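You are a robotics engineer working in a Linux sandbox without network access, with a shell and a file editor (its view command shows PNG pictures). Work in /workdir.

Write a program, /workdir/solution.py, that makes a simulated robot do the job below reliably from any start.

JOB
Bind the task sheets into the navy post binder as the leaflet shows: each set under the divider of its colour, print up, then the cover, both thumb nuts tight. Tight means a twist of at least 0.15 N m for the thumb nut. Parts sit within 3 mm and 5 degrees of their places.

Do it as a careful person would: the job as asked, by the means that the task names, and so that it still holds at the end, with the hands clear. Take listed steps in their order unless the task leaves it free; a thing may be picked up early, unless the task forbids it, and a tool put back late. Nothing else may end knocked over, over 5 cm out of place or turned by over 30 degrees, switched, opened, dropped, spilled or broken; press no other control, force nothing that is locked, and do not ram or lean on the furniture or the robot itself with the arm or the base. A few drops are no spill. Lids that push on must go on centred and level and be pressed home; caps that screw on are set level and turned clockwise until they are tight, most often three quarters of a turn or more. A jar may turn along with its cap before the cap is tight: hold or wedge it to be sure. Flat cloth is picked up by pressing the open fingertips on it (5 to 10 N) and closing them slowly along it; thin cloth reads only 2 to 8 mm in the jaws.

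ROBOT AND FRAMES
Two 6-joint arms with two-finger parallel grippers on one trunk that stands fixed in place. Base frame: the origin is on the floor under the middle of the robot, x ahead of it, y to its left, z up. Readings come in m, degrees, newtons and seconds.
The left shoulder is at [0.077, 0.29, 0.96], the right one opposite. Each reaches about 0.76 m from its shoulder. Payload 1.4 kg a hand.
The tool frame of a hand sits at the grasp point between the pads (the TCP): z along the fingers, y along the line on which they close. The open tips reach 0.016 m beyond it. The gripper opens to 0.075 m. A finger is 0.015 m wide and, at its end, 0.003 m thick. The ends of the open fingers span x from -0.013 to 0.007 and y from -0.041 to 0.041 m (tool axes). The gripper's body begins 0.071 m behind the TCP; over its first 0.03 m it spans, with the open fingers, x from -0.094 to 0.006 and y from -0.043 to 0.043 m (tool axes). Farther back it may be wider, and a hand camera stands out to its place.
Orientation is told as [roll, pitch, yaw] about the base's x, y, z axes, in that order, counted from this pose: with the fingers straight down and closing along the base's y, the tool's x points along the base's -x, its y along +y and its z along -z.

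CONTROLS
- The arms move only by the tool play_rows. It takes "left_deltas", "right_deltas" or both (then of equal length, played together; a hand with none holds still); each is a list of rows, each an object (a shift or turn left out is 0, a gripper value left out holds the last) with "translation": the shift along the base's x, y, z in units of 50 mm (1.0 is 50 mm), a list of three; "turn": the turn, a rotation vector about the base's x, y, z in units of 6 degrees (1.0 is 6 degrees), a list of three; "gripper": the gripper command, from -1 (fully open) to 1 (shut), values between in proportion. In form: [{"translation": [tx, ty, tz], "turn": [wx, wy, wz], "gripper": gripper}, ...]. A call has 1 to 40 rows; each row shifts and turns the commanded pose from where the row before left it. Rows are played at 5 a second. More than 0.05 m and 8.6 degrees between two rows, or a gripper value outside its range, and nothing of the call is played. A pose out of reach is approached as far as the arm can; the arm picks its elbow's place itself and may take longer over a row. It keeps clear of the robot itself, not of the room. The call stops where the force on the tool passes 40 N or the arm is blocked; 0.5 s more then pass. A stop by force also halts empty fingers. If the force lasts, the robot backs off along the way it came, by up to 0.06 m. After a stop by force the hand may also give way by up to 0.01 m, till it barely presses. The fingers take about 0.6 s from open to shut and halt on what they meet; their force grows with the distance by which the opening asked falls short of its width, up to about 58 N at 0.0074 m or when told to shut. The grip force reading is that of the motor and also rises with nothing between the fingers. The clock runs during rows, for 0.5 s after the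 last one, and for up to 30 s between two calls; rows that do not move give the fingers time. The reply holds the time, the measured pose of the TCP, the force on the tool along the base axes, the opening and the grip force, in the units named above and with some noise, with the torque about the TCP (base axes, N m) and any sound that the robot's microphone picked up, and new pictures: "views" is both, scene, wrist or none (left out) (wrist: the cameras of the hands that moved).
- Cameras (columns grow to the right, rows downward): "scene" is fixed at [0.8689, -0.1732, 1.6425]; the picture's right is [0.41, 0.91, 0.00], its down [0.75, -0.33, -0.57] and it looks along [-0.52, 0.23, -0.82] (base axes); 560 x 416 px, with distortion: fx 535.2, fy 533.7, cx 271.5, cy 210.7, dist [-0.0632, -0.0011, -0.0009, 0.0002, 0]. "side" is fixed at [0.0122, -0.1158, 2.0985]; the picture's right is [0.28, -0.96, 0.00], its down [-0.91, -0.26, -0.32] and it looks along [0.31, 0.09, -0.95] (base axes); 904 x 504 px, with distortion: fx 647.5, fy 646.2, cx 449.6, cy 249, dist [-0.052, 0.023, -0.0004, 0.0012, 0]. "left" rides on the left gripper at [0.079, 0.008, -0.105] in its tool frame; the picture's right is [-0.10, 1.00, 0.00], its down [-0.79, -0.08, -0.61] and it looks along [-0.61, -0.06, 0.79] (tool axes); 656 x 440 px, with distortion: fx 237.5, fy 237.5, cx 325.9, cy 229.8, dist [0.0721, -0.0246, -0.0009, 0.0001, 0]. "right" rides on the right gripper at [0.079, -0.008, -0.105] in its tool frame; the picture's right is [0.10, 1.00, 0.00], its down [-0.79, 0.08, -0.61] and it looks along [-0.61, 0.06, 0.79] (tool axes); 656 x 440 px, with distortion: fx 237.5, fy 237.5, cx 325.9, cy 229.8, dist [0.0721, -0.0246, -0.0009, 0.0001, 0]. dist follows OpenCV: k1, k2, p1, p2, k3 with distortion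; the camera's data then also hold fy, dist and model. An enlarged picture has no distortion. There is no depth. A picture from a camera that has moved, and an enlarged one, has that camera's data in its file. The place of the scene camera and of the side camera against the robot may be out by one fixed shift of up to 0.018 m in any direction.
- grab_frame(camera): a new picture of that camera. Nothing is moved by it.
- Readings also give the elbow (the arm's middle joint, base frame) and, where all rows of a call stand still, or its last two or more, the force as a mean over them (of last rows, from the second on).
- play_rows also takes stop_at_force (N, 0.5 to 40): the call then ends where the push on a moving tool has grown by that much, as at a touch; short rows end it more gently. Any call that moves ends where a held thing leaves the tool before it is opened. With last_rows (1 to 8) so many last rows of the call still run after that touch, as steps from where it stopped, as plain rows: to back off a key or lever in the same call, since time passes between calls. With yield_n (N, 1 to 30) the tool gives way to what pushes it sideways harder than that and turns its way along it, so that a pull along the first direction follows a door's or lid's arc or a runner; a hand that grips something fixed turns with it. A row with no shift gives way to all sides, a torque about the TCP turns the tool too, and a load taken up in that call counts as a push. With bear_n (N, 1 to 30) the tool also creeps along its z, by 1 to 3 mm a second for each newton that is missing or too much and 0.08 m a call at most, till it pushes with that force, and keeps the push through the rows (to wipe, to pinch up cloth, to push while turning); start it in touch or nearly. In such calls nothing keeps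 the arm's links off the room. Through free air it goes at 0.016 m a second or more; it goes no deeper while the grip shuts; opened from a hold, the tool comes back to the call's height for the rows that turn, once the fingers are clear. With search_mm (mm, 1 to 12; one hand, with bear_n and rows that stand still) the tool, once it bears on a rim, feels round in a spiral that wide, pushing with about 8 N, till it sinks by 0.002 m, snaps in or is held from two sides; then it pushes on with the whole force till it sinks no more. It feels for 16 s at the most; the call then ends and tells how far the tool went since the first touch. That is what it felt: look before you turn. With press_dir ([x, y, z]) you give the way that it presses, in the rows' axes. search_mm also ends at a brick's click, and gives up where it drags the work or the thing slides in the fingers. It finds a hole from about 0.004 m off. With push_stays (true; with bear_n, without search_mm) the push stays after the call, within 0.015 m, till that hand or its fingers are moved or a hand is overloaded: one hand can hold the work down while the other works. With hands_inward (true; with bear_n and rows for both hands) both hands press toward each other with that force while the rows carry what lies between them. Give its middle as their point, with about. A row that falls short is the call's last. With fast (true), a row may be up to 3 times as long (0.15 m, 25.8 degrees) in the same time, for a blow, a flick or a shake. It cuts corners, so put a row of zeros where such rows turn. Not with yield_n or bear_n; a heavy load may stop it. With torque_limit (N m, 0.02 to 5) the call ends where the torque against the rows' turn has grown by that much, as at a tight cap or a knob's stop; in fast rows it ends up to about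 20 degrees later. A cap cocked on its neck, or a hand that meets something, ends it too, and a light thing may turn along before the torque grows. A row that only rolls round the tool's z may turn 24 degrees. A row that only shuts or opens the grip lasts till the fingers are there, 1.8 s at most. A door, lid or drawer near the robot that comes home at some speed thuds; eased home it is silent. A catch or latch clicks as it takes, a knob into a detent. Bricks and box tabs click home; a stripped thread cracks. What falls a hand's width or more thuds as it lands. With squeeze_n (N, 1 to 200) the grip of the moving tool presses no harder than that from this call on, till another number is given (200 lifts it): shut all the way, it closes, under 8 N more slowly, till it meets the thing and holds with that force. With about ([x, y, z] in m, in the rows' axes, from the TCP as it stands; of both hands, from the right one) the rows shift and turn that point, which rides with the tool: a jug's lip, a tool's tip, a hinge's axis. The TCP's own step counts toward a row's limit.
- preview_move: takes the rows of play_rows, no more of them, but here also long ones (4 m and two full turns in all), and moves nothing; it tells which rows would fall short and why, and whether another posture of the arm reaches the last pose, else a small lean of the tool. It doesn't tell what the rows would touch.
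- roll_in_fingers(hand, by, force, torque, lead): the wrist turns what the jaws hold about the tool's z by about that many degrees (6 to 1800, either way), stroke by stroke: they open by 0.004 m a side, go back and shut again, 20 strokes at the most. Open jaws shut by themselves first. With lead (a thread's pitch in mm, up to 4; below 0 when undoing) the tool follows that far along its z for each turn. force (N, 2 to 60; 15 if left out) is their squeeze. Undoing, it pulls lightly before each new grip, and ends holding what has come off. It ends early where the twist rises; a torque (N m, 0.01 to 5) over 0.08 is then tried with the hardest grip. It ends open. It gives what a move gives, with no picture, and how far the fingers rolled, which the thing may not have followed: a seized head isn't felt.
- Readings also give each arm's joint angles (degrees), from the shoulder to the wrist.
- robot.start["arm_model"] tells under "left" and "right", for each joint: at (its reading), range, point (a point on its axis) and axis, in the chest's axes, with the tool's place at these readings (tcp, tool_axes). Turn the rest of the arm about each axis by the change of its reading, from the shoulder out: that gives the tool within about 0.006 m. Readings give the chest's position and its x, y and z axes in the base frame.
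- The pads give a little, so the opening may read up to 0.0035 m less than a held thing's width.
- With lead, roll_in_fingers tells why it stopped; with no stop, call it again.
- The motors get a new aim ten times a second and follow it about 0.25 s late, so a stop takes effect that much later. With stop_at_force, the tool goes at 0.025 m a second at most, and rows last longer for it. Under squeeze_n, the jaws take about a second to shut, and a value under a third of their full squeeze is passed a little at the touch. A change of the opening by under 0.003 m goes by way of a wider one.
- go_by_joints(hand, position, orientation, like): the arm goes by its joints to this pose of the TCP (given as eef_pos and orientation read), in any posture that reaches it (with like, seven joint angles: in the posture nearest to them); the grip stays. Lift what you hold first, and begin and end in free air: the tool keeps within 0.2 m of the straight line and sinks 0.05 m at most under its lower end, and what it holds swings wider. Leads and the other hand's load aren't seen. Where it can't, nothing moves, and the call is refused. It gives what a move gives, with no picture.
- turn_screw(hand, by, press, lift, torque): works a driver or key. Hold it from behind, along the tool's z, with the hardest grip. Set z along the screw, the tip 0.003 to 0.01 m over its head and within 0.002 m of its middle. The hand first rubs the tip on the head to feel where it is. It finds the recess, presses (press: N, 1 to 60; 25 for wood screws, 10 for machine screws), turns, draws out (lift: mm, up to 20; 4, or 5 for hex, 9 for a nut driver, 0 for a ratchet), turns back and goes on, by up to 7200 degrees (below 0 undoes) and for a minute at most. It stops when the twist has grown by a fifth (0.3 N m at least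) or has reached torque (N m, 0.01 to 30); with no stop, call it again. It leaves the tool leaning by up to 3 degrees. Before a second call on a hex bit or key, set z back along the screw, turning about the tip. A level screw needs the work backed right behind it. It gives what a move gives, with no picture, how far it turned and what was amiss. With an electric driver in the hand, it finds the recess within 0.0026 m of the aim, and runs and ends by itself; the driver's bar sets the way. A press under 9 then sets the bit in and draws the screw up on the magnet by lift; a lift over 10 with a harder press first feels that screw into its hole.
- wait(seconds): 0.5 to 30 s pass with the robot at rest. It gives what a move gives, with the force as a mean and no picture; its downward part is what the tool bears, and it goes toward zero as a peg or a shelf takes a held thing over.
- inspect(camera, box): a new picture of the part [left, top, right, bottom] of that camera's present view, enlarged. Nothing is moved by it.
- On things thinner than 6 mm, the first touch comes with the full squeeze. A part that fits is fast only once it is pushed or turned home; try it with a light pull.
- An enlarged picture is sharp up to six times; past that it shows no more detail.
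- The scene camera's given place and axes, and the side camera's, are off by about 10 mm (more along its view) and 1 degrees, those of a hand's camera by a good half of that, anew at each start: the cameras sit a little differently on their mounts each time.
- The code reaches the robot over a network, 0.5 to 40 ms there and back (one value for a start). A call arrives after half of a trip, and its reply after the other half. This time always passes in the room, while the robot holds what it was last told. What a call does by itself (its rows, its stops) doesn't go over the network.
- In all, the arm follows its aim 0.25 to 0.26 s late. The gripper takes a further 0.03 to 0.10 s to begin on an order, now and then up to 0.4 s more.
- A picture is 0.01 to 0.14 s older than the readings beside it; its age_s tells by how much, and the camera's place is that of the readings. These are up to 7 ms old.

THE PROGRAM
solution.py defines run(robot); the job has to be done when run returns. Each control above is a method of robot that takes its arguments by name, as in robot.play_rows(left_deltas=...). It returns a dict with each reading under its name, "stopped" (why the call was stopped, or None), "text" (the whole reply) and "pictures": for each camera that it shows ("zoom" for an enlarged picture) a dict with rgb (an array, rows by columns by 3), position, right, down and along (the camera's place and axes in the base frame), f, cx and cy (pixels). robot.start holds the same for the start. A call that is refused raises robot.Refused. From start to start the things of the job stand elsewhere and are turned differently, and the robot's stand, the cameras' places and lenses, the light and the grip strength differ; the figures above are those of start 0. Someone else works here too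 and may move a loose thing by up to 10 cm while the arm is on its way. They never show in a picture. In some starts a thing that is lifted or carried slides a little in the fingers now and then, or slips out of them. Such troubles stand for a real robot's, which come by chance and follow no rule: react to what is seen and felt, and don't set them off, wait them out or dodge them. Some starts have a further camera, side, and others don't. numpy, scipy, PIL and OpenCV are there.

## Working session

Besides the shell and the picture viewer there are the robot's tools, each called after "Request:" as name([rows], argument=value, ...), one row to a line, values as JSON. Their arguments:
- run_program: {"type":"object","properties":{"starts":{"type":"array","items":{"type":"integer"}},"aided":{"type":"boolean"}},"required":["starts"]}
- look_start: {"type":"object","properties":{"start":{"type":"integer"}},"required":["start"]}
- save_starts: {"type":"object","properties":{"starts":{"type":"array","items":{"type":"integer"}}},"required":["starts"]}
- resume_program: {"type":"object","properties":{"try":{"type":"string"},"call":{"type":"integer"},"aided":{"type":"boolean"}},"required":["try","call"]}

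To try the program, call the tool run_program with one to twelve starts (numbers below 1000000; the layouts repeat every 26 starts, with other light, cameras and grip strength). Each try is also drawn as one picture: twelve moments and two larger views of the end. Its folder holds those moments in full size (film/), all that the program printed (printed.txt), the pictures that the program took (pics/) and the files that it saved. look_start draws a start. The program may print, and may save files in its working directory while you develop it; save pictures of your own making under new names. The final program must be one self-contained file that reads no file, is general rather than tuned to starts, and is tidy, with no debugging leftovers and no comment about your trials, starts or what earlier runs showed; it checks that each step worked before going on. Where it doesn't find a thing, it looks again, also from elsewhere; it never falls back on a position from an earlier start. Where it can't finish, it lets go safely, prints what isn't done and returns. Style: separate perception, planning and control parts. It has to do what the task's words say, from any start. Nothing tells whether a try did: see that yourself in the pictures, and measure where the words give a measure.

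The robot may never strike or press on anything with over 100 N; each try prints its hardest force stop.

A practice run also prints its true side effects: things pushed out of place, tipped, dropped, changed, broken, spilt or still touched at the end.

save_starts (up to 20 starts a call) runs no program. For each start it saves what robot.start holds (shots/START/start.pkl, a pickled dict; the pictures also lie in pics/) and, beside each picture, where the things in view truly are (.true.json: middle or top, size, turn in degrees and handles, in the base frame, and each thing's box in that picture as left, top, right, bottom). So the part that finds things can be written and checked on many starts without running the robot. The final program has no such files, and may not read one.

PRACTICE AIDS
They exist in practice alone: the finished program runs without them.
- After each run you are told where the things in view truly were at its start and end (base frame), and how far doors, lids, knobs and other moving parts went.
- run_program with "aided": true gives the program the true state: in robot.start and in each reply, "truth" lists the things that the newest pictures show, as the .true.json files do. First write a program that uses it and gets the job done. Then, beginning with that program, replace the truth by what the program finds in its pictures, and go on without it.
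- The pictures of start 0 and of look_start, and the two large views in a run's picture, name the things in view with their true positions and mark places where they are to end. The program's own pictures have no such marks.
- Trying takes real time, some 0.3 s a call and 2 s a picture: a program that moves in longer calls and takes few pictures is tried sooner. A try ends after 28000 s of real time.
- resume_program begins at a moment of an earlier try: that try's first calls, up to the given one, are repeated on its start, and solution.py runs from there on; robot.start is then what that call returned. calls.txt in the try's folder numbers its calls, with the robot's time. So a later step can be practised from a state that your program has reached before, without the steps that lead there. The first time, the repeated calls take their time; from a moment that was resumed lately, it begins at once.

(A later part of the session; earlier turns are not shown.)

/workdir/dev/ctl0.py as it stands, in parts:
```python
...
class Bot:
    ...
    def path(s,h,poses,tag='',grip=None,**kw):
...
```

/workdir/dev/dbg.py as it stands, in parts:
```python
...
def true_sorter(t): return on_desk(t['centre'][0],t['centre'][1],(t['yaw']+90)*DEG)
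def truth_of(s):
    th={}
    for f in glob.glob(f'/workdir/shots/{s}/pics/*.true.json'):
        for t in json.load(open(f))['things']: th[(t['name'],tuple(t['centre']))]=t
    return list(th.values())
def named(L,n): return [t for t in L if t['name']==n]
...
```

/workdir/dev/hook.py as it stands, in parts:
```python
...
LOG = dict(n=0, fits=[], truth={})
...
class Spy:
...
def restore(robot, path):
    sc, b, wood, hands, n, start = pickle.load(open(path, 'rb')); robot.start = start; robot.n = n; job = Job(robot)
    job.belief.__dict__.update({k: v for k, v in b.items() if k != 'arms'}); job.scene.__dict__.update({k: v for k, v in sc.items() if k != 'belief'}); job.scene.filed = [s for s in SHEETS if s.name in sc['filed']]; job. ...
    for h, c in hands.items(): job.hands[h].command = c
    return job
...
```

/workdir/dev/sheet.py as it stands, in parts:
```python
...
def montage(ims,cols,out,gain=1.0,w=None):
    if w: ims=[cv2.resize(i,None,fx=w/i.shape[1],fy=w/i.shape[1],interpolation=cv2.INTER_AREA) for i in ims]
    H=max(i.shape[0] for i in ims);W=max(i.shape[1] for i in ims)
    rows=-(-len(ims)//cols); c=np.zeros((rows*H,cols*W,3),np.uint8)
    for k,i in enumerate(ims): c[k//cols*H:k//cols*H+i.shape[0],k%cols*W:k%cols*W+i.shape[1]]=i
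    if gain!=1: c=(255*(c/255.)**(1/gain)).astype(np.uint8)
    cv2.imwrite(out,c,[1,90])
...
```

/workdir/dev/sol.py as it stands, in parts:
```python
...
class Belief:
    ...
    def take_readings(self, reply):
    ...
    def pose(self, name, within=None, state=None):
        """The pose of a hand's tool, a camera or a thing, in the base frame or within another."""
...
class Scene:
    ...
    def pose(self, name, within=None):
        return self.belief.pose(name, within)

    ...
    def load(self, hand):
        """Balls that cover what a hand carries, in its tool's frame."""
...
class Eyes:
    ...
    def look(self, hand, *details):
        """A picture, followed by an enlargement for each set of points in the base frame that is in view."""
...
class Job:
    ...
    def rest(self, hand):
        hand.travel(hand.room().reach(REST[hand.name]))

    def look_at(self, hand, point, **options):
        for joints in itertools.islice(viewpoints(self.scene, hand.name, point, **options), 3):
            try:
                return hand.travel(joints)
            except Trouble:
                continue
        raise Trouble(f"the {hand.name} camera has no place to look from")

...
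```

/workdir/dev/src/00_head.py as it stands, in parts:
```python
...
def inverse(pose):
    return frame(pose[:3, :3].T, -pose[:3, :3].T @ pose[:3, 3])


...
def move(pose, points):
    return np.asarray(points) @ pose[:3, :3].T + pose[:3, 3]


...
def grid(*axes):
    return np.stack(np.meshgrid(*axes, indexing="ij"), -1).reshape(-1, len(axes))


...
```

```bash
cd /workdir; cat dev/src/60_ctl.py dev/src/70_job.py dev/hook.py dev/e1.py dev/build.py dev/m.py dev/dbg.py
```

```text
# =============================================================================================
# Control
# =============================================================================================

ROW_SHIFT, ROW_TURN = 0.05, 6 * DEG     # the units of play_rows


class Hand:
    """Moves one arm to where the belief says it truly has to be."""

    def __init__(self, robot, scene, name):
        self.robot, self.scene, self.name = robot, scene, name
        self.belief, self.arm = scene.belief, scene.belief.arms[name]
        self.command = self.belief.joints[name].copy()   # the pose last commanded, as joint angles
        self.reply = robot.start

    @property
    def pose(self):
        return self.belief.pose(self.name)

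    @property
    def opening(self):
        return self.belief.opening[self.name]

    def room(self, **options):
        return Room(self.scene, self.name, **options)

    def call(self, control, **arguments):
        self.reply = getattr(self.robot, control)(**arguments)
        self.belief.take_readings(self.reply)
        return self.reply

    def play(self, rows, **options):
        return self.call("play_rows", **{f"{self.name}_deltas": rows}, **options)

    def rebase(self):
        self.command = self.belief.joints[self.name].copy()

    def follow(self, path, speed=0.15, **options):
        """Play a way in true joint angles, keeping the command's present lead. Returns why it stopped, or None."""
        at, commands = self.belief.joints[self.name], [self.command]
        for joints in path:
            motors = self.belief.motor_joints(self.name, joints)
            step = to_step(inverse(self.arm.forward(at)) @ self.arm.forward(motors))
            count = int(max(np.linalg.norm(step[:3]) / (speed / 5), np.abs(motors - at).max() / (speed * 25 * DEG),
                            np.linalg.norm(step[3:]) / (7 * DEG))) + 1
            commands += list(commands[-1] + np.outer(np.arange(1, count + 1) / count, motors - at))
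            at = motors
        poses = self.arm.forward(np.array(commands))
        rows = [{"translation": ((b[:3, 3] - a[:3, 3]) / ROW_SHIFT).tolist(),
                 "turn": (Rotation.from_matrix(b[:3, :3] @ a[:3, :3].T).as_rotvec() / ROW_TURN).tolist()}
                for a, b in zip(poses, poses[1:])]
        self.command = commands[-1]
        for first in range(0, len(rows), 40):
            stopped = self.play(rows[first:first + 40], **options)["stopped"]
            if stopped:
                self.rebase()
                return stopped
        return None

    def travel(self, goal, speed=0.15, **options):
        """Go through free air to true joint angles."""
        stopped = self.follow(self.room(**options).route(goal)[1:], speed)
        miss = np.linalg.norm(self.pose[:3, 3] - self.arm.forward(goal)[:3, 3])
        if stopped or miss > 0.02:
            self.rebase()
            raise Trouble(f"the {self.name} arm did not get through: {stopped or 'it fell short'}")

    def slide(self, *poses, speed=0.06, **options):
        """Go straight through tool poses. Returns why it was stopped, or None."""
        room = self.room(alone=True)
        room.margin = np.full(6, 0.5 * DEG)
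        path = room.line([self.pose, *poses], room.here)
        if path is None:
            raise Trouble(f"a pose is out of the {self.name} arm's reach")
        return self.follow(path[1:], speed, **options)

    def settle(self, pose, point=(0.0, 0.0, TIP_Z), within=0.5 * MM, tries=4):
        """Work off the lag of the joints until a point of the tool is where the pose puts it."""
        for _ in range(tries):
            miss = np.linalg.norm(move(self.pose, point) - move(pose, point))
            if miss < within and np.linalg.norm(to_step(inverse(pose) @ self.pose)[3:]) < 0.6 * DEG:
                return
            self.slide(pose)

    def grip(self, opening, **options):
        self.play([{"gripper": float(np.clip(1 - 2 * opening / FULL_OPENING, -1, 1))}], **options)
        return self.opening


# =============================================================================================
# The job
# =============================================================================================

REST = {"left": upright(0.30, 0.58, 1.03, tilt=15 * DEG), "right": upright(0.28, -0.42, 1.03, tilt=15 * DEG)}


class Job:
    def __init__(self, robot):
        self.scene = Scene(robot.start)
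        self.belief = self.scene.belief
        self.eyes = Eyes(robot, self.scene)
        self.hands = {name: Hand(robot, self.scene, name) for name in HANDS}
        self.left, self.right = self.hands["left"], self.hands["right"]

    def rest(self, hand):
        hand.travel(hand.room().reach(REST[hand.name]))

    def look_at(self, hand, point, **options):
        for joints in itertools.islice(viewpoints(self.scene, hand.name, point, **options), 3):
            try:
                return hand.travel(joints)
            except Trouble:
                continue
        raise Trouble(f"the {hand.name} camera has no place to look from")

    def go_to(self, hand, pose, **options):
        joints = hand.room(**options).reach(pose)
        if joints is None:
            raise Trouble(f"a pose is out of the {hand.name} arm's reach")
        hand.travel(joints, **options)

    def turn_binder(self):
        hand, scene = self.left, self.scene
        way = binder_way(scene)
        for _ in range(6):
            grasp, steps = post_stroke(scene, way)
            if grasp is None:
                raise Trouble("the posts are out of reach")
            hand.grip(POST_OPENING)
            self.go_to(hand, shift(0, 0, 0.07) @ scene.pose("binder") @ grasp)
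            self.eyes.binder("left", self.eyes.look("left"))
            hand.slide(shift(0, 0, 0.035) @ scene.pose("binder") @ grasp)
            self.eyes.binder("left", self.eyes.look("left"))
            hand.slide(scene.pose("binder") @ grasp)
            hand.settle(scene.pose("binder") @ grasp, within=1 * MM)
            print("post", hand.grip(0, squeeze_n=200), steps, len(way))
            stopped = hand.slide(*[shift(0, 0, 1.5 * MM) @ middle @ inverse(PLATE_MIDDLE) @ grasp for middle in way[:steps]], speed=0.1)
            self.belief.place("binder", way[steps - 1] @ inverse(PLATE_MIDDLE), lying(0.008, 6 * DEG))
            hand.grip(POST_OPENING)
            hand.slide(shift(0, 0, 0.07) @ hand.pose)
            self.look_at(hand, (scene.pose("binder") @ PLATE_MIDDLE)[:3, 3])
            print("seen", stopped, self.eyes.binder("left", self.eyes.look("left")))
            way = way[steps:]
            if not way:
                return

    def take_sheet(self, sheet):
        hand, scene = self.right, self.scene
        grasp = sheet_grasp(sheet)
        hand.grip(SHEET_OPENING)
        self.go_to(hand, shift(0, 0, 0.055) @ scene.pose(sheet.name) @ grasp)
        pictures = self.eyes.look("right")
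        self.eyes.sorter("right", pictures)
        self.eyes.sheet("right", sheet, pictures)
        hand.slide(shift(0, 0, 0.03) @ scene.pose(sheet.name) @ grasp)
        hand.slide(scene.pose(sheet.name) @ grasp)
        hand.settle(scene.pose(sheet.name) @ grasp, within=1.5 * MM)
        hand.grip(0, squeeze_n=200)
        self.belief.hang(sheet.name, "right", spread((2 * MM, 2 * MM, 1 * MM), 2 * DEG))
        scene.held["right"] = sheet.name
        scene.filed.remove(sheet)
        stopped = hand.slide(shift(0, 0, 0.07) @ hand.pose) or hand.slide(shift(0, 0, 0.12) @ hand.pose, speed=0.12)
        if stopped:
            raise Trouble(stopped)

    def hole_miss(self, sheet):
        """Where the lower rims of a sheet's holes are from the posts' tips, in the binder's axes."""
        holes = move(self.scene.pose(sheet.name, "binder"), POSTS - [0, 0, sheet.thickness / 2])
        return holes - POSTS - [0, 0, POST_TOP]

    def steer(self, sheet, height, gain=1.0):
        """Move the carried sheet's holes toward a place so high over the posts' tips."""
        aim = self.scene.pose("binder") @ over_posts(POST_TOP + sheet.thickness / 2 + height)
        stopped = self.right.slide(between(self.right.pose, aim @ self.scene.pose("right", sheet.name), gain))
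        if stopped:
            raise Trouble(stopped)

    def thread(self, sheet):
        """Lower the carried sheet in small steps until both posts are through its holes."""
        for _ in range(6):
            self.steer(sheet, 0.010)
            self.belief.loosen(sheet.name, spread(0.7 * MM, 0.3 * DEG))
            self.eyes.sheet("left", sheet, self.eyes.look("left", self.eyes.round_posts()))
            pressed, trace = 0, []
            for _ in range(24):
                miss = self.hole_miss(sheet)
                aside, height = np.linalg.norm(miss[:, :2], axis=1).max(), miss[:, 2].mean()
                trace.append(f"{aside * 1e3:.1f}/{height * 1e3:.1f}")
                if height < -5.5 * MM or pressed > 9:
                    break
                sink = height > 4 * MM or aside < 0.9 * MM or height < -2 * MM
                pressed += bool(sink and height < 1.5 * MM)
                self.steer(sheet, height - 3 * MM * sink, gain=0.75)
            self.belief.loosen(sheet.name, spread(0.7 * MM, 0.3 * DEG))
            self.eyes.sheet("left", sheet, self.eyes.look("left", self.eyes.round_posts()))
            print(" ".join(trace), self.hole_miss(sheet).ravel() * 1e3)
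            if self.hole_miss(sheet)[:, 2].max() < -2.5 * MM:
                return
            self.right.slide(shift(0, 0, 0.012) @ self.right.pose)
        raise Trouble(f"the {sheet.name} does not go onto the posts")

    def lay_sheet(self, sheet):
        hand, scene = self.right, self.scene
        self.go_to(hand, scene.pose("binder") @ over_posts(0.065, 0.035) @ scene.pose("right", sheet.name))
        self.belief.loosen(sheet.name, spread((7 * MM, 7 * MM, 0.5 * MM), (1 * DEG, 1 * DEG, 5 * DEG)))
        pictures = self.eyes.look("left", self.eyes.round_posts(0.035))
        self.eyes.sheet("left", sheet, pictures)
        self.eyes.binder("left", pictures)
        print("in hand", fmt(scene.pose(sheet.name, "right") @ sheet_grasp(sheet)))
        self.thread(sheet)
        hand.grip(sheet.thickness + 0.008)
        away = scene.pose("binder")[:3, :3] @ [0.05, 0, 0.004]
        hand.slide(shift(*away) @ hand.pose, speed=0.04)
        scene.held["right"] = None
        self.belief.place(sheet.name, bound_pose(scene.bound), spread((1 * MM, 1 * MM, 3 * MM), (1 * DEG, 2 * DEG, 1 * DEG)), "binder")
        self.belief.loosen("binder", spread((2 * MM, 2 * MM, 0), (0, 0, 1 * DEG)))
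        hand.slide(shift(0, 0, 0.03) @ hand.pose)
        pictures = self.eyes.look("left", self.eyes.round_posts())
        scene.bound += 1
        self.eyes.binder("left", pictures)
        self.eyes.sheet("left", sheet, pictures, without=["binder"])
        print("lies", fmt(inverse(bound_pose(scene.bound - 1)) @ scene.pose(sheet.name, "binder")))


# ---- development only ----
import sys, os, pickle, time
sys.path.insert(0, '/workdir/dev')
np.set_printoptions(linewidth=200, suppress=True, precision=2)
def fmt(T): s = to_step(T); return np.r_[s[:3] * 1e3, s[3:] / DEG].round(1)
LOG = dict(n=0, fits=[], truth={})
def overlay(pic, shape, pose, screen):
    im = (255 * (pic.rgb[..., ::-1] / 255.) ** (1 / 1.3)).astype(np.uint8).copy()
    p = Probe(pic, shape, pose, screen, 6)
    if p.count:
        f, s = p.nearest(np.zeros(p.count), 1.2)
        for u, ff, ss in zip(p.pixels, f, s):
            cv2.circle(im, tuple((u * 16).astype(int)), 9, (0, 255, 0) if abs(ff) < 1.2 and ss > 0.06 else (0, 0, 255), -1, cv2.LINE_AA, 4)
    return im
_fit, _measure = fit_shape, Eyes.measure
def fit_shape(pictures, shape, guess, cov, screen, *a, **k):
    f = _fit(pictures, shape, guess, cov, screen, *a, **k); LOG['last'] = (pictures, shape, guess, cov, screen, f); LOG.setdefault('first', (guess, cov)); return f
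def measure(self, hand, name, *a, **k):
    LOG.pop('first', None); before = self.scene.pose(name, hand + ' camera')
    seen = _measure(self, hand, name, *a, **k); pictures, shape, guess, cov, screen, f = LOG['last']; n = LOG['n'] = LOG['n'] + 1
    if VERBOSE or not seen: print(f'  m{n} {hand} {name}: {bool(seen)} {f.share:.2f} {f.count} d', fmt(inverse(before) @ f.pose))
    os.makedirs('m', exist_ok=True)
    cv2.imwrite(f'm/{n}.jpg', np.hstack([np.pad(overlay(p, shape, f.pose, screen), ((0, 80), (0, 0), (0, 0)))[:440] for p in pictures]), [1, 88])
    pickle.dump(dict(hand=hand, name=name, pics=[dict(rgb=p.rgb.astype(np.uint8), f=p.focal[0], fy=p.focal[1], cx=p.centre[0], cy=p.centre[1], dist=p.distortion) for p in pictures], wood=pictures[0].wood,
                     guess=LOG['first'][0], cov=LOG['first'][1], screen=(screen.boxes, screen.centres, screen.radii), pose=f.pose, seen=seen, share=f.share, bound=self.scene.bound, filed=[s.name for s in self.scene.filed],
                     camera=self.scene.pose(hand + ' camera'), opening=self.belief.opening[hand]), open(f'm/{n}.pkl', 'wb'))
    return seen
Eyes.measure = measure
class Spy:
    def __init__(s, robot): s.robot = robot; s.start = robot.start; s.Refused = robot.Refused; s.n = 0; s.note(robot.start)
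    def note(s, r):
        for t in r.get('truth') or []: LOG['truth'].setdefault(t['name'], []).append(t)
    def __getattr__(s, k):
        def call(**a):
            r = getattr(s.robot, k)(**a); s.n += 1; s.note(r)
            if r.get('stopped'): print('  STOP', s.n, k, r['stopped'][:200])
            if 'sound' in r and r['sound']: print('  SOUND', s.n, r['sound'])
            return r
        return call
def true_binder(t): return on_desk(*t['centre'][:2], t['yaw'] * DEG) @ inverse(PLATE_MIDDLE)
def true_sorter(t): return on_desk(*t['centre'][:2], (t['yaw'] + 90) * DEG)
def tr(name): t = LOG['truth'][name][-1]; return t['centre'], t['yaw'], t['tilt']
def snapshot(job, name):
    pickle.dump((job.scene.__dict__ | {'belief': None, 'filed': [s.name for s in job.scene.filed]}, job.belief.__dict__ | {'arms': None}, job.eyes.wood, {h: x.command for h, x in job.hands.items()}, job.eyes.robot.n, {k: v for k, v in job.eyes.robot.start.items()}), open(name + '.snap', 'wb')); print('snap', name, 'call', job.eyes.robot.n)
def restore(robot, path):
    sc, b, wood, hands, n, start = pickle.load(open(path, 'rb')); robot.start = start; robot.n = n; job = Job(robot)
    job.belief.__dict__.update({k: v for k, v in b.items() if k != 'arms'}); job.scene.__dict__.update({k: v for k, v in sc.items() if k != 'belief'}); job.scene.filed = [s for s in SHEETS if s.name in sc['filed']]; job.eyes.wood = wood
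    for h, c in hands.items(): job.hands[h].command = c
    return job
def cheat_survey(job):
    T = LOG['truth']; B = job.belief; sc = job.scene
    B.place('binder', true_binder(T['navy post binder'][-1]), lying(.01, .03)); B.place('sorter', true_sorter(T['desk sorter'][-1]), lying(.01, .03))
    for sh in SHEETS: B.place(sh.name, sh.in_sorter, spread((.5 * MM, 1 * MM, 1 * MM), (.1 * DEG, .7 * DEG, .1 * DEG)), 'sorter')
    for i, c in enumerate({tuple(t['centre']) for t in T['thumb nut']}): B.place(f'nut {i}', shift(*c), spread(.003, .1)); sc.nuts.append(f'nut {i}')
    sc.back = T['binder leaflet'][-1]['centre'][0] - 0.0965 if 'binder leaflet' in T else sc.pose('sorter')[0, 3] + .16; sc.front = sc.back - .315
    E = job.eyes
    for h in HANDS: E.fingers(h); p = E.look(h); E.sorter(h, p); h == 'left' and E.binder(h, p)
    for yaw in (-40, 40): job.look_at(job.left, (sc.pose('binder') @ PLATE_MIDDLE)[:3, 3], yaws=(yaw, yaw / 2, 0)); p = E.look('left', E.round_posts(.02)); E.binder('left', p); E.sorter('left', p[:1])
    E.fingers('left')
    for yaw in (0, 40): job.look_at(job.right, sc.pose('sorter')[:3, 3] + [0, -.05, .1], yaws=(yaw, yaw / 2, 0)); E.sorter('right', E.look('right'))
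    E.fingers('right')
    print('binder', fmt(inverse(true_binder(T['navy post binder'][-1])) @ sc.pose('binder')), 'sorter', fmt(inverse(true_sorter(T['desk sorter'][-1])) @ sc.pose('sorter')))
VERBOSE = '1'
def run(robot):
    global VERBOSE; VERBOSE = ''
    job = Job(Spy(robot)); sc = job.scene
    cheat_survey(job)
    job.rest(job.right)
    job.turn_binder()
    job.look_at(job.left, move(sc.pose("binder"), [0.02, 0.01, 0.03]), distance=0.3); job.eyes.binder('left', job.eyes.look('left', job.eyes.round_posts()))
    snapshot(job, 'turned')
    for sh in SHEETS:
        print('==', sh.name, LOG['n'], job.eyes.robot.n)
        try:
            job.take_sheet(sh)
            job.lay_sheet(sh)
        except Trouble as e:
            print('TROUBLE', e, job.right.reply['clock'], fmt(job.right.pose)); sc.held['right'] = None; job.right.grip(0.016)
            job.right.slide(shift(0, 0, 0.05) @ job.right.pose)
    job.rest(job.right)
    snapshot(job, 'filed')
import glob,sys
src=''.join(open(f).read() for f in sorted(glob.glob('/workdir/dev/src/[0-9]*.py')))
open('/workdir/dev/sol.py','w').write(src.rstrip()+'\n')
tail=''.join(open(f'/workdir/dev/{a}').read() for a in sys.argv[1:] if a!='final')
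if len(sys.argv)>1: open('/workdir/solution.py','w').write(src.rstrip()+'\n'+('\n\n'+tail if tail else ''))
import sys,glob; from dbg import *
run=glob.glob(f'/workdir/runs/{sys.argv[1]}*')[0]
ims=[cv2.imread(f'{run}/m/{n}.jpg') for n in sys.argv[2:]]
tiles=[]
for n,im in zip(sys.argv[2:],ims):
    cv2.putText(im,n,(4,18),0,0.6,(0,255,255),2)
    k=max(1,round(im.shape[1]/656)); w=im.shape[1]//k; tiles+=[im[:,i*w:(i+1)*w] for i in range(k)]
montage(tiles,2 if len(tiles)<5 else 3,'/workdir/out/a.jpg',1,656 if len(tiles)<5 else 520)
import sys; sys.path.insert(0,'/workdir/dev')
import numpy as np, cv2, pickle, json, glob
import sol
from sol import *
from sheet import montage
np.set_printoptions(linewidth=200,suppress=True,precision=2)
def fmt(T): s=to_step(T); return np.r_[s[:3]*1e3,s[3:]/DEG].round(2)
def overlay(pic,shape,pose,screen,scale=1,gain=1.4,im=None):
    if im is None:
        im=(255*(pic.rgb[...,::-1]/255.)**(1/gain)).astype(np.uint8); im=cv2.resize(im,None,fx=scale,fy=scale,interpolation=cv2.INTER_CUBIC)
    p=Probe(pic,shape,pose,screen,6)
    if p.count:
        f,s=p.nearest(np.zeros(p.count),1.2)
        for u,ff,ss in zip(p.pixels,f,s):
            c=(0,255,0) if abs(ff)<1.2 and ss>0.06 else (0,0,255)
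            cv2.circle(im,tuple(((u+0.5)*scale*16-8).astype(int)),10,c,-1,cv2.LINE_AA,4)
    return im
def true_binder(t):
    a=t['yaw']*DEG; c=(PLATE[0]+PLATE[1])/2
    return on_desk(t['centre'][0],t['centre'][1],a)@shift(-c[0],0,0)
def true_sorter(t): return on_desk(t['centre'][0],t['centre'][1],(t['yaw']+90)*DEG)
def truth_of(s):
    th={}
    for f in glob.glob(f'/workdir/shots/{s}/pics/*.true.json'):
        for t in json.load(open(f))['things']: th[(t['name'],tuple(t['centre']))]=t
    return list(th.values())
def named(L,n): return [t for t in L if t['name']==n]
def screen_of(B,hand,boxes=()):
    back=inverse(B.pose(hand+' camera')); C=[];R=[]
    for h in HANDS:
        c,r=B.balls(h,camera=h!=hand); C.append(move(back,c)); R.append(r+0.003)
    return Screen([(back@p,b) for p,b in boxes],np.vstack(C),np.concatenate(R))

from scipy.spatial import cKDTree
NOSCREEN=Screen([],np.zeros((0,3)),np.zeros(0))
def refine(entries,x0,sig,iters=6,windows=(3,2,1.5,1.2,1,1),verbose=True):
    """entries: dict(pic, shape=fn(x)->shape, pose=fn(x)->pose in camera, screen). Gauss-Newton on x."""
    x=np.array(x0,float); x0=x.copy(); sig=np.array(sig,float)
    for it in range(iters):
        H=np.diag(1/sig**2); g=-(x-x0)/sig**2; tot=0;n=0;hit=0
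        for e in entries:
            pose=e['pose'](x); sh=e['shape'](x); eye=inverse(pose)[:3,3]
            p=Probe(e['pic'],sh,pose,e.get('screen',NOSCREEN),10)
            if p.count<4: continue
            P0=sh(eye)[0].arrays()[0]; idx=cKDTree(P0).query(p.points)[1]
            w=windows[min(it,len(windows)-1)]; f,s=p.nearest(np.zeros(p.count),w)
            J=np.zeros((p.count,len(x)))
            for k in e.get('vars',range(len(x))):
                y=x.copy(); y[k]+=1e-6; P=e['shape'](y)(eye)[0].arrays()[0]
                if len(P)!=len(P0): continue
                J[:,k]=((e['pic'].project(move(e['pose'](y),P[idx]))-p.pixels)*p.normals).sum(1)/1e-6
            t=p.weights*np.minimum(1,s/0.3)/(1+(f/(0.6*w))**2)**2/0.5**2
            H+=J.T@(J*t[:,None]); g+=J.T@(t*f); n+=p.count; hit+=((abs(f)<1)&(s>0.06)).sum(); tot+=np.minimum(f**2,1).sum()
        x+=np.linalg.solve(H,g)
        if verbose: print(it,n,round(hit/n,3),round(np.sqrt(tot/n),3))
    return x,np.sqrt(np.diag(np.linalg.inv(H)))
def mount_of(p,r,h):
    axes=Rotation.from_matrix(np.c_[p['right'],p['down'],p['along']]).as_matrix()
    return inverse(read_pose(r,h))@frame(axes,p['position'])
def start_of(s): return pickle.load(open(f'/workdir/shots/{s}/start.pkl','rb'))
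def true_scene(s):
    sc=Scene(start_of(s)); tr=truth_of(s); B=sc.belief
    B.place('binder',true_binder(named(tr,'navy post binder')[0]),lying(.001,.01)); B.place('sorter',true_sorter(named(tr,'desk sorter')[0]),lying(.001,.01))
    for sh in SHEETS: B.place(sh.name,sh.in_sorter,spread(.001,.01),'sorter')
    for i,n in enumerate(named(tr,'thumb nut')): B.place(f'nut {i}',shift(*n['centre']),spread(.001,.01)); sc.nuts.append(f'nut {i}')
    lf=named(tr,'binder leaflet'); sc.back=lf[0]['centre'][0]-0.0965 if lf else sc.pose('sorter')[0,3]+0.16; sc.front=sc.back-0.315
    return sc
def load_m(run,n):
    d=pickle.load(open(glob.glob(f'/workdir/runs/{run}*')[0]+f'/m/{n}.pkl','rb')); d['P']=[Picture(p,d['wood']) for p in d['pics']]; d['S']=Screen(*d['screen']); return d
def crop(pic,pose,centre,rad,pts=None,size=380,gain=1.5):
    c=pic.project(move(pose,np.array(centre,float))); r=rad*pic.focal[0]/move(pose,np.array(centre,float))[2]; k=size/2/r
    M=np.array([[k,0,size/2-k*c[0]],[0,k,size/2-k*c[1]]]); im=cv2.warpAffine((255*(pic.rgb[...,::-1]/255.)**(1/gain)).astype(np.uint8),M,(size,size),flags=cv2.INTER_CUBIC)
    if pts is not None:
        for u in pic.project(move(pose,pts)): cv2.circle(im,tuple(((M@np.r_[u,1])*16).astype(int)),14,(0,0,255),-1,cv2.LINE_AA,4)
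    return im
def ring(c,r,n=24): a=np.arange(n)*2*np.pi/n; return np.array(c)+r*np.c_[np.cos(a),np.sin(a),0*a]
```

View /workdir/start0/pics/000_scene.png

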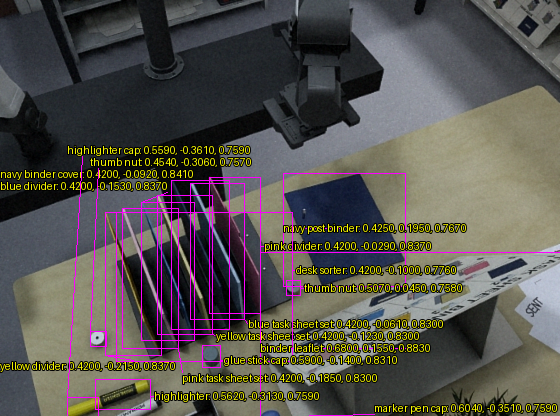

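```bash
cd /workdir; ls runs runs/012_start2 runs/012_start2/film; tail -30 runs/012_start2/printed.txt; cat dev/sheet.py; python3 - <<'E'
import sys; sys.path.insert(0,'dev')
from dbg import *
for s in range(26):
    tr=truth_of(s); so=named(tr,'desk sorter')[0]; b=named(tr,'navy post binder')[0]
    S=true_sorter(so)
    print(s,'sorter',so['centre'][:2],round(so['yaw']+90),'binder',b['centre'][:2],b['yaw'],[ (np.round(n['centre'],3).tolist(),n['tilt'],(move(inverse(S),n['centre'])[:2]*1e3).round().tolist()) for n in named(tr,'thumb nut')])
E
```

```text
runs:
003_start2
004_start2
005_start2
006_start13
006_start2
006_start7
007_start2
008_start2
009_start2
010_start2
011_start2
012_start0
012_start13
012_start2
012_start5

runs/012_start2:
calls.txt
filed.snap
film
film.png
m
pics
printed.txt
solution.py
turned.snap

runs/012_start2/film:
00_0s.png
01_20s.png
02_49s.png
03_65s.png
04_90s.png
05_121s.png
06_151s.png
07_191s.png
08_230s.png
09_277s.png
10_355s.png
11_406s.png
snap turned call 39
== yellow task sheet set 17 39
in hand [-1.2 -0.6  0.2 -0.3 -0.4 -0.1]
3.5/17.9 1.0/13.7 0.5/12.9 1.2/13.0 0.2/9.7 1.4/3.7 0.9/3.2 0.4/3.5 0.2/0.4 1.1/-3.6 0.5/-5.3 0.8/-7.5 [ 0.7  -0.58 -8.85  0.81 -0.58 -9.07]
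lies [ 0.7 -0.7  0.8 -0.6  0.3  0. ]
== yellow divider 25 71
in hand [-3.  -0.5  1.3 -0.4 -0.6 -0.1]
1.0/13.7 1.3/8.8 0.7/7.3 0.8/5.1 0.6/5.3 0.6/3.0 0.3/-0.1 0.8/-1.8 1.3/-4.7 0.7/-8.6 [ 0.34 -0.8  -8.96  0.47 -0.8  -9.1 ]
lies [ 0.7 -0.8  0.8 -0.7  0.5  0. ]
== pink task sheet set 33 101
in hand [-3.9 -0.4  0.2 -0.3 -0.4  0. ]
1.0/15.0 1.1/11.4 1.5/10.2 1.2/9.3 1.3/3.8 1.0/4.3 0.4/1.6 0.4/-2.9 0.9/-6.4 [ 0.5  -0.03 -7.33  0.72 -0.03 -7.6 ]
lies [ 0.3 -0.7  0.7 -0.3  0.1  0.1]
== pink divider 41 131
in hand [-0.6 -1.  -2.  -0.1 -0.  -0.1]
6.9/13.3 0.7/6.7 0.6/7.9 0.8/5.4 1.1/2.5 0.8/0.0 1.3/-4.1 1.4/-4.6 1.0/-8.8 [ 0.48 -0.11 -8.82  0.47 -0.12 -9.2 ]
lies [ 0.1 -0.7  0.7 -0.3  0.2  0.2]
== blue task sheet set 49 161
in hand [-0.7 -1.4 -0.8 -0.2 -0.5  0.1]
1.7/13.8 0.5/11.8 1.1/5.9 0.6/5.9 1.1/0.8 1.7/-1.5 1.0/-0.9 2.0/3.0 0.7/1.1 0.8/0.9 1.0/-2.4 0.3/-2.8 1.4/-6.5 [ 0.34 -0.95 -6.62  0.29 -0.95 -6.8 ]
lies [-0.2 -0.8  0.5 -0.3  0.3  0.1]
== blue divider 57 194
in hand [-4.4 -0.5  3.3 -0.1  6.9 -0. ]
2.4/14.8 1.0/11.2 2.3/5.6 0.3/6.0 0.7/3.4 0.8/1.8 1.0/-0.5 0.8/-3.3 1.0/-4.5 0.9/-5.8 [ 0.07 -0.61 -5.84  0.08 -0.61 -5.97]
lies [ 0.1 -0.7  0.6 -0.6 -0.1  0. ]
== navy binder cover 65 225
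in hand [-1.1 -1.6 -0.5 -0.1  0.4  0. ]
1.1/17.4 0.7/10.8 0.5/10.1 1.3/5.9 1.6/2.7 0.3/2.7 1.2/-0.1 0.1/1.1 1.5/-0.2 0.1/0.8 0.6/-0.4 0.8/-1.8 0.6/-2.3 1.1/-7.3 [ 0.53 -0.9  -7.9   0.47 -0.9  -7.92]
lies [ 0.7 -0.7  1.  -0.4  0.8 -0. ]
snap filed call 262
import sys,pickle,cv2,numpy as np
def montage(ims,cols,out,gain=1.0,w=None):
    if w: ims=[cv2.resize(i,None,fx=w/i.shape[1],fy=w/i.shape[1],interpolation=cv2.INTER_AREA) for i in ims]
    H=max(i.shape[0] for i in ims);W=max(i.shape[1] for i in ims)
    rows=-(-len(ims)//cols); c=np.zeros((rows*H,cols*W,3),np.uint8)
    for k,i in enumerate(ims): c[k//cols*H:k//cols*H+i.shape[0],k%cols*W:k%cols*W+i.shape[1]]=i
    if gain!=1: c=(255*(c/255.)**(1/gain)).astype(np.uint8)
    cv2.imwrite(out,c,[1,90])
if __name__=='__main__':
    d=pickle.load(open(f'/workdir/runs/{sys.argv[1]}/log.pkl','rb'))
    idx=eval(sys.argv[2]) if len(sys.argv)>2 else range(len(d['pics']))
    ims=[]
    for i in idx:
        p=d['pics'][i]; im=p['rgb'][...,::-1].copy(); cv2.putText(im,f"{i} {p['cam']} {p['tag']}",(4,16),0,0.55,(0,255,255),1); ims.append(im)
    montage(ims,int(sys.argv[3]) if len(sys.argv)>3 else 2,'/workdir/out/a.jpg',float(sys.argv[4]) if len(sys.argv)>4 else 1.4,int(sys.argv[5]) if len(sys.argv)>5 else None)
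0 sorter [0.42, -0.1] 0 binder [0.425, 0.195] 83.0 [([0.507, 0.045, 0.758], 7, [87.0, 145.0]), ([0.454, -0.306, 0.757], 0, [34.0, -206.0])]
1 sorter [0.47, -0.05] 0 binder [0.464, 0.311] -19.0 [([0.369, 0.121, 0.757], 0, [-101.0, 171.0]), ([0.516, -0.236, 0.757], 0, [46.0, -186.0])]
2 sorter [0.413, -0.097] 0 binder [0.424, 0.223] 160.0 [([0.497, 0.005, 0.763], 0, [84.0, 102.0]), ([0.345, -0.268, 0.757], 0, [-68.0, -171.0])]
3 sorter [0.42, -0.1] 0 binder [0.427, 0.25] 60.0 [([0.434, 0.078, 0.757], 0, [14.0, 178.0]), ([0.285, -0.001, 0.757], 0, [-135.0, 99.0])]
4 sorter [0.455, -0.168] 5 binder [0.466, 0.132] 103.0 [([0.358, -0.076, 0.763], 0, [-89.0, 100.0]), ([0.375, -0.031, 0.758], 8, [-68.0, 143.0])]
5 sorter [0.461, -0.23] -7 binder [0.476, 0.157] -112.0 [([0.453, -0.043, 0.757], 0, [-31.0, 185.0]), ([0.544, -0.115, 0.763], 0, [68.0, 124.0])]
6 sorter [0.437, -0.104] -1 binder [0.407, 0.198] 168.0 [([0.3, -0.051, 0.757], 0, [-138.0, 51.0]), ([0.398, -0.391, 0.757], 0, [-34.0, -288.0])]
7 sorter [0.372, -0.106] 0 binder [0.379, 0.25] 66.0 [([0.458, 0.08, 0.757], 0, [86.0, 186.0]), ([0.227, 0.092, 0.757], 0, [-145.0, 198.0])]
8 sorter [0.47, -0.15] 0 binder [0.462, 0.224] 178.0 [([0.578, 0.0, 0.757], 0, [108.0, 150.0]), ([0.56, -0.359, 0.757], 0, [90.0, -209.0])]
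9 sorter [0.404, -0.099] -2 binder [0.416, 0.25] 126.0 [([0.298, 0.04, 0.76], 39, [-111.0, 135.0]), ([0.417, 0.018, 0.763], 0, [9.0, 117.0])]
10 sorter [0.473, -0.002] 1 binder [0.459, 0.339] -112.0 [([0.431, 0.116, 0.763], 4, [-40.0, 119.0]), ([0.517, 0.148, 0.757], 0, [47.0, 149.0])]
11 sorter [0.458, -0.217] 2 binder [0.446, 0.109] 82.0 [([0.517, -0.106, 0.763], 0, [63.0, 109.0]), ([0.491, -0.038, 0.757], 0, [39.0, 178.0])]
12 sorter [0.464, -0.061] -4 binder [0.46, 0.259] -165.0 [([0.392, 0.074, 0.763], 0, [-81.0, 130.0]), ([0.581, 0.069, 0.76], 41, [108.0, 138.0])]
13 sorter [0.442, 0.015] 1 binder [0.435, 0.371] 163.0 [([0.417, 0.145, 0.763], 0, [-23.0, 130.0]), ([0.347, 0.192, 0.757], 0, [-92.0, 179.0])]
14 sorter [0.417, -0.175] -4 binder [0.433, 0.225] -176.0 [([0.366, 0.027, 0.757], 0, [-65.0, 198.0]), ([0.466, 0.06, 0.757], 0, [32.0, 238.0])]
15 sorter [0.47, -0.2] 0 binder [0.47, 0.106] -106.0 [([0.447, -0.38, 0.757], 0, [-23.0, -180.0]), ([0.421, -0.044, 0.757], 0, [-49.0, 156.0])]
16 sorter [0.47, -0.2] 0 binder [0.508, 0.15] -166.0 [([0.498, -0.027, 0.757], 0, [28.0, 173.0]), ([0.354, 0.028, 0.757], 0, [-116.0, 228.0])]
17 sorter [0.47, -0.05] 0 binder [0.455, 0.327] 163.0 [([0.515, 0.128, 0.757], 0, [45.0, 178.0]), ([0.371, 0.123, 0.757], 0, [-99.0, 173.0])]
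18 sorter [0.47, -0.15] 0 binder [0.489, 0.169] 13.0 [([0.564, -0.006, 0.759], 29, [94.0, 144.0]), ([0.418, -0.322, 0.757], 0, [-52.0, -172.0])]
19 sorter [0.47, -0.15] 0 binder [0.446, 0.17] 175.0 [([0.565, -0.005, 0.758], 7, [95.0, 145.0]), ([0.395, -0.331, 0.757], 0, [-75.0, -181.0])]
20 sorter [0.455, -0.016] -3 binder [0.477, 0.313] -85.0 [([0.563, 0.091, 0.763], 0, [102.0, 113.0]), ([0.453, 0.177, 0.757], 0, [-12.0, 193.0])]
21 sorter [0.47, -0.2] 0 binder [0.471, 0.121] -56.0 [([0.442, -0.414, 0.757], 0, [-28.0, -214.0]), ([0.361, -0.056, 0.758], 7, [-109.0, 144.0])]
22 sorter [0.441, -0.126] -1 binder [0.407, 0.129] -96.0 [([0.305, -0.078, 0.757], 0, [-137.0, 46.0]), ([0.531, -0.022, 0.763], 0, [88.0, 106.0])]
23 sorter [0.408, -0.069] 2 binder [0.418, 0.257] -65.0 [([0.496, 0.102, 0.757], 0, [94.0, 168.0]), ([0.321, 0.07, 0.76], 39, [-82.0, 142.0])]
24 sorter [0.447, -0.095] -2 binder [0.427, 0.241] -124.0 [([0.34, 0.019, 0.76], 39, [-111.0, 110.0]), ([0.496, -0.284, 0.757], 0, [56.0, -187.0])]
25 sorter [0.382, -0.024] 4 binder [0.377, 0.227] -94.0 [([0.244, 0.089, 0.757], 0, [-130.0, 122.0]), ([0.363, -0.226, 0.757], 0, [-33.0, -200.0])]
```

View /workdir/runs/012_start2/film.png

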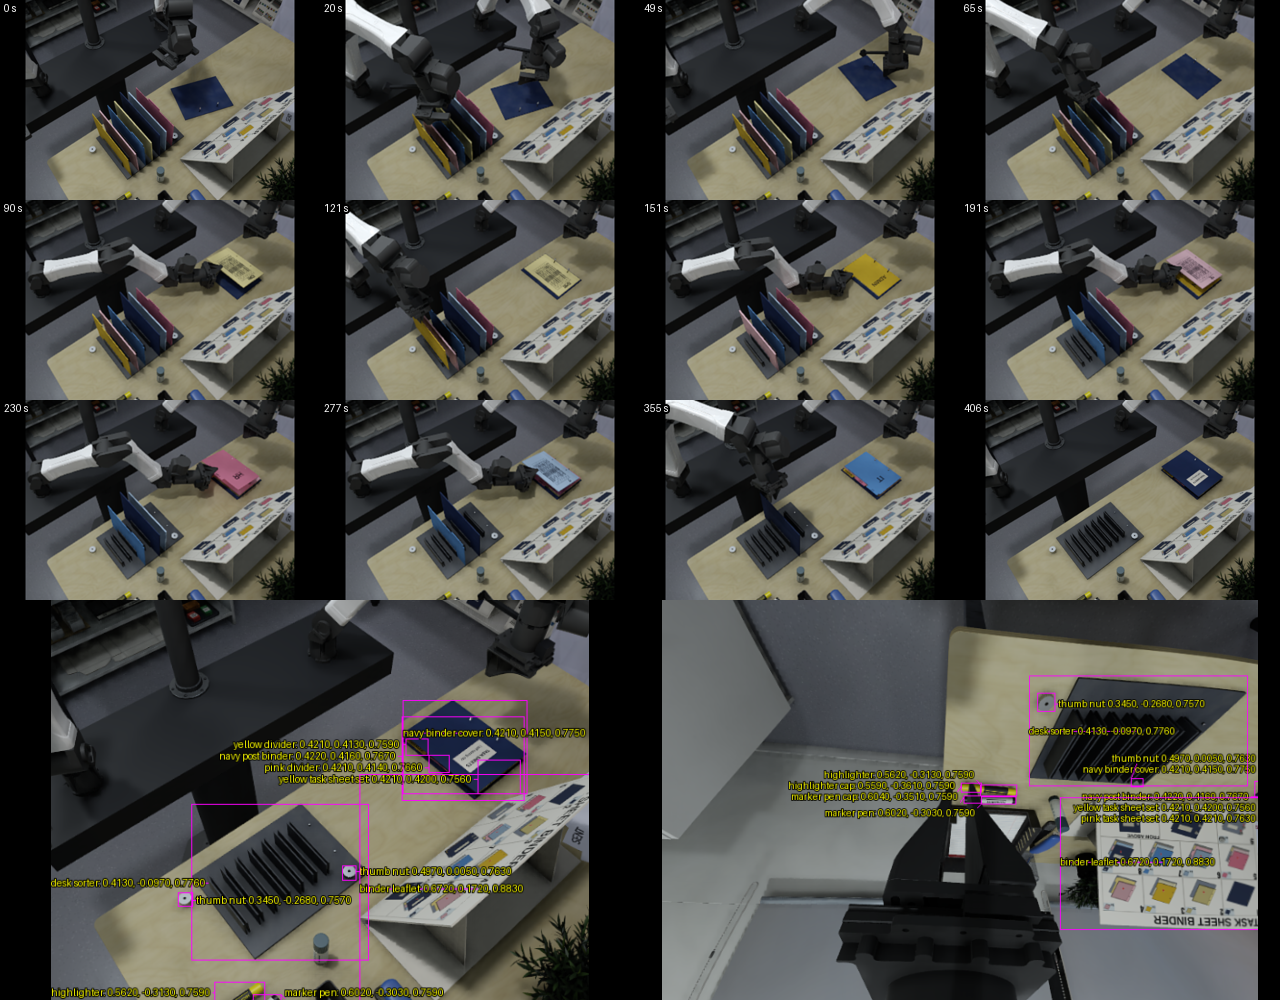

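```bash
cd /workdir; cat runs/012_start2/calls.txt | tail -8; python3 dev/m.py 012_start2 71 72; ls runs/012_start2/m | wc -l; python3 - <<'E'
import json
print(json.load(open('/workdir/shots/2/pics/000_scene.true.json'))['things'][:0])
for t in json.load(open('/workdir/shots/2/pics/000_scene.true.json'))['things']:
    if 'nut' in t['name'] or 'post' in t['name']: print(t)
E
```

```text
255 389.4 s grab_frame
256 389.4 s inspect
257 390.7 s play_rows
258 395.6 s play_rows
259 397.4 s play_rows
260 397.4 s grab_frame
261 397.4 s inspect
262 406.1 s play_rows
146
[]
{'name': 'navy post binder', 'centre': [0.424, 0.223, 0.767], 'size': [0.17, 0.22, 0.034], 'yaw': 160.0, 'tilt': 0, 'foot_top_z': [0.75, 0.784], 'box': [301, 158, 433, 251]}
{'name': 'thumb nut', 'centre': [0.497, 0.005, 0.763], 'size': [0.025, 0.025, 0.014], 'yaw': -168.0, 'tilt': 0, 'foot_top_z': [0.756, 0.77], 'box': [306, 276, 317, 291]}
{'name': 'thumb nut', 'centre': [0.345, -0.268, 0.757], 'size': [0.025, 0.025, 0.014], 'yaw': 48.0, 'tilt': 0, 'foot_top_z': [0.75, 0.764], 'box': [132, 304, 147, 318]}
```

```bash
cd /workdir; python3 - <<'E'
import re
s=open('dev/hook.py').read()
s=s.replace("pickle.load(open(path, 'rb')); robot.start = start; robot.n = n; job = Job(robot)","pickle.load(open(path, 'rb')); now = robot.start; robot.start = start; robot.n = n; job = Job(robot)")
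s=s.replace("    for h, c in hands.items(): job.hands[h].command = c\n","    for h, c in hands.items(): job.hands[h].command = c\n    if 'left_eef_pos' in now: job.belief.take_readings(now)\n")
open('dev/hook.py','w').write(s)
E
cat > dev/e3.py <<'E'
def keep(job, hand, pics, tag):
    LOG.setdefault('keep', []).append(dict(tag=tag, hand=hand, camera=job.scene.pose(hand + ' camera'), tool=job.scene.pose(hand), pics=[dict(rgb=p.rgb.astype(np.uint8), f=p.focal[0], fy=p.focal[1], cx=p.centre[0], cy=p.centre[1], dist=p.distortion) for p in pics]))
    pickle.dump(LOG['keep'], open('keep.pkl', 'wb'))
def run(robot):
    job = restore(Spy(robot), '/workdir/runs/012_start2/filed.snap'); sc = job.scene
    for n in sc.nuts:
        c = sc.pose(n)[:3, 3]; hand = job.right if c[1] < -0.1 else job.left
        box = c + grid([-.025, .025], [-.025, .025], [-.01, .01])
        for yaw, d in ((0, .27), (-40 if hand is job.left else 40, .2)):
            job.look_at(hand, c, distance=d, yaws=(yaw, yaw / 2, 0))
            keep(job, hand.name, job.eyes.look(hand.name, box), n)
        job.rest(hand)
E
python3 dev/build.py hook.py e3.py
```

```text
(no output)
```

Request:
resume_program(try="012_start2", call=262, aided=true)

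```text
start 2: the program ran to its end; ended at 427 s after 14 calls; force stops 0; side effects: none; picture: runs/013_start2/film.png
truly, at the start (base frame, m): navy post binder middle [0.424, 0.223, 0.767], turned 160.0 degrees; yellow task sheet set middle [0.413, -0.12, 0.83], turned -75.0 degrees; yellow divider middle [0.414, -0.212, 0.837], turned 90.0 degrees; pink task sheet set middle [0.413, -0.182, 0.83], turned -75.0 degrees; pink divider middle [0.413, -0.026, 0.837], turned 90.0 degrees; blue task sheet set middle [0.413, -0.058, 0.83], turned -75.0 degrees; blue divider middle [0.413, -0.15, 0.837], turned 90.0 degrees; navy binder cover middle [0.413, -0.089, 0.841], turned -76.0 degrees; thumb nut middle [0.497, 0.005, 0.763], turned -168.0 degrees; thumb nut middle [0.345, -0.268, 0.757], turned 48.0 degrees; desk sorter middle [0.413, -0.097, 0.776], turned -90.0 degrees; binder leaflet middle [0.672, 0.172, 0.883], turned -90.0 degrees; highlighter cap middle [0.559, -0.361, 0.759], turned 178.0 degrees; glue stick cap middle [0.59, -0.14, 0.831], turned -90.0 degrees; highlighter middle [0.562, -0.313, 0.759], turned 177.0 degrees; glue stick middle [0.59, -0.14, 0.793], turned -90.0 degrees
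truly, at the end (base frame, m): navy post binder middle [0.422, 0.416, 0.767], turned -90.0 degrees; yellow task sheet set middle [0.421, 0.42, 0.756], turned -90.0 degrees; yellow divider middle [0.421, 0.413, 0.759], turned -90.0 degrees; pink task sheet set middle [0.421, 0.421, 0.763], turned -90.0 degrees; pink divider middle [0.421, 0.414, 0.766], turned -89.0 degrees; blue task sheet set middle [0.421, 0.421, 0.769], turned -89.0 degrees; blue divider middle [0.421, 0.413, 0.772], turned -90.0 degrees; navy binder cover middle [0.421, 0.415, 0.775], turned -90.0 degrees; thumb nut middle [0.497, 0.005, 0.763], turned -168.0 degrees; thumb nut middle [0.345, -0.268, 0.757], turned 48.0 degrees; highlighter cap middle [0.559, -0.361, 0.759], turned 178.0 degrees; highlighter middle [0.562, -0.313, 0.759], turned 177.0 degrees; marker pen cap middle [0.604, -0.351, 0.759], turned 2.0 degrees; desk sorter middle [0.413, -0.097, 0.776], turned -90.0 degrees; marker pen middle [0.602, -0.303, 0.759], turned 3.0 degrees
truly, parts that move: stapler arm turns from 0 (shut) to 9 (open) degrees: -0 at the start, -0 to -0 on the way, -0 at the end
```

```bash
cd /workdir; cat > dev/k.py <<'E'
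import sys,glob; from dbg import *
K=pickle.load(open(glob.glob(f'/workdir/runs/{sys.argv[1]}*')[0]+'/keep.pkl','rb'))
idx=eval(sys.argv[2]) if len(sys.argv)>2 else range(len(K)); ims=[]
which=eval(sys.argv[3]) if len(sys.argv)>3 else slice(None)
for i in idx:
    for p in K[i]['pics'][which]:
        im=p['rgb'][...,::-1].copy(); cv2.putText(im,f"{i} {K[i]['hand']} {K[i]['tag']}",(4,16),0,0.55,(0,255,255),1); ims.append(im)
montage(ims,2 if len(ims)<5 else 3,'/workdir/out/a.jpg',1.3,656 if len(ims)<5 else 520)
E
python3 dev/k.py 013 'range(4)' 'slice(1,2)'
```

```text
(no output)
```

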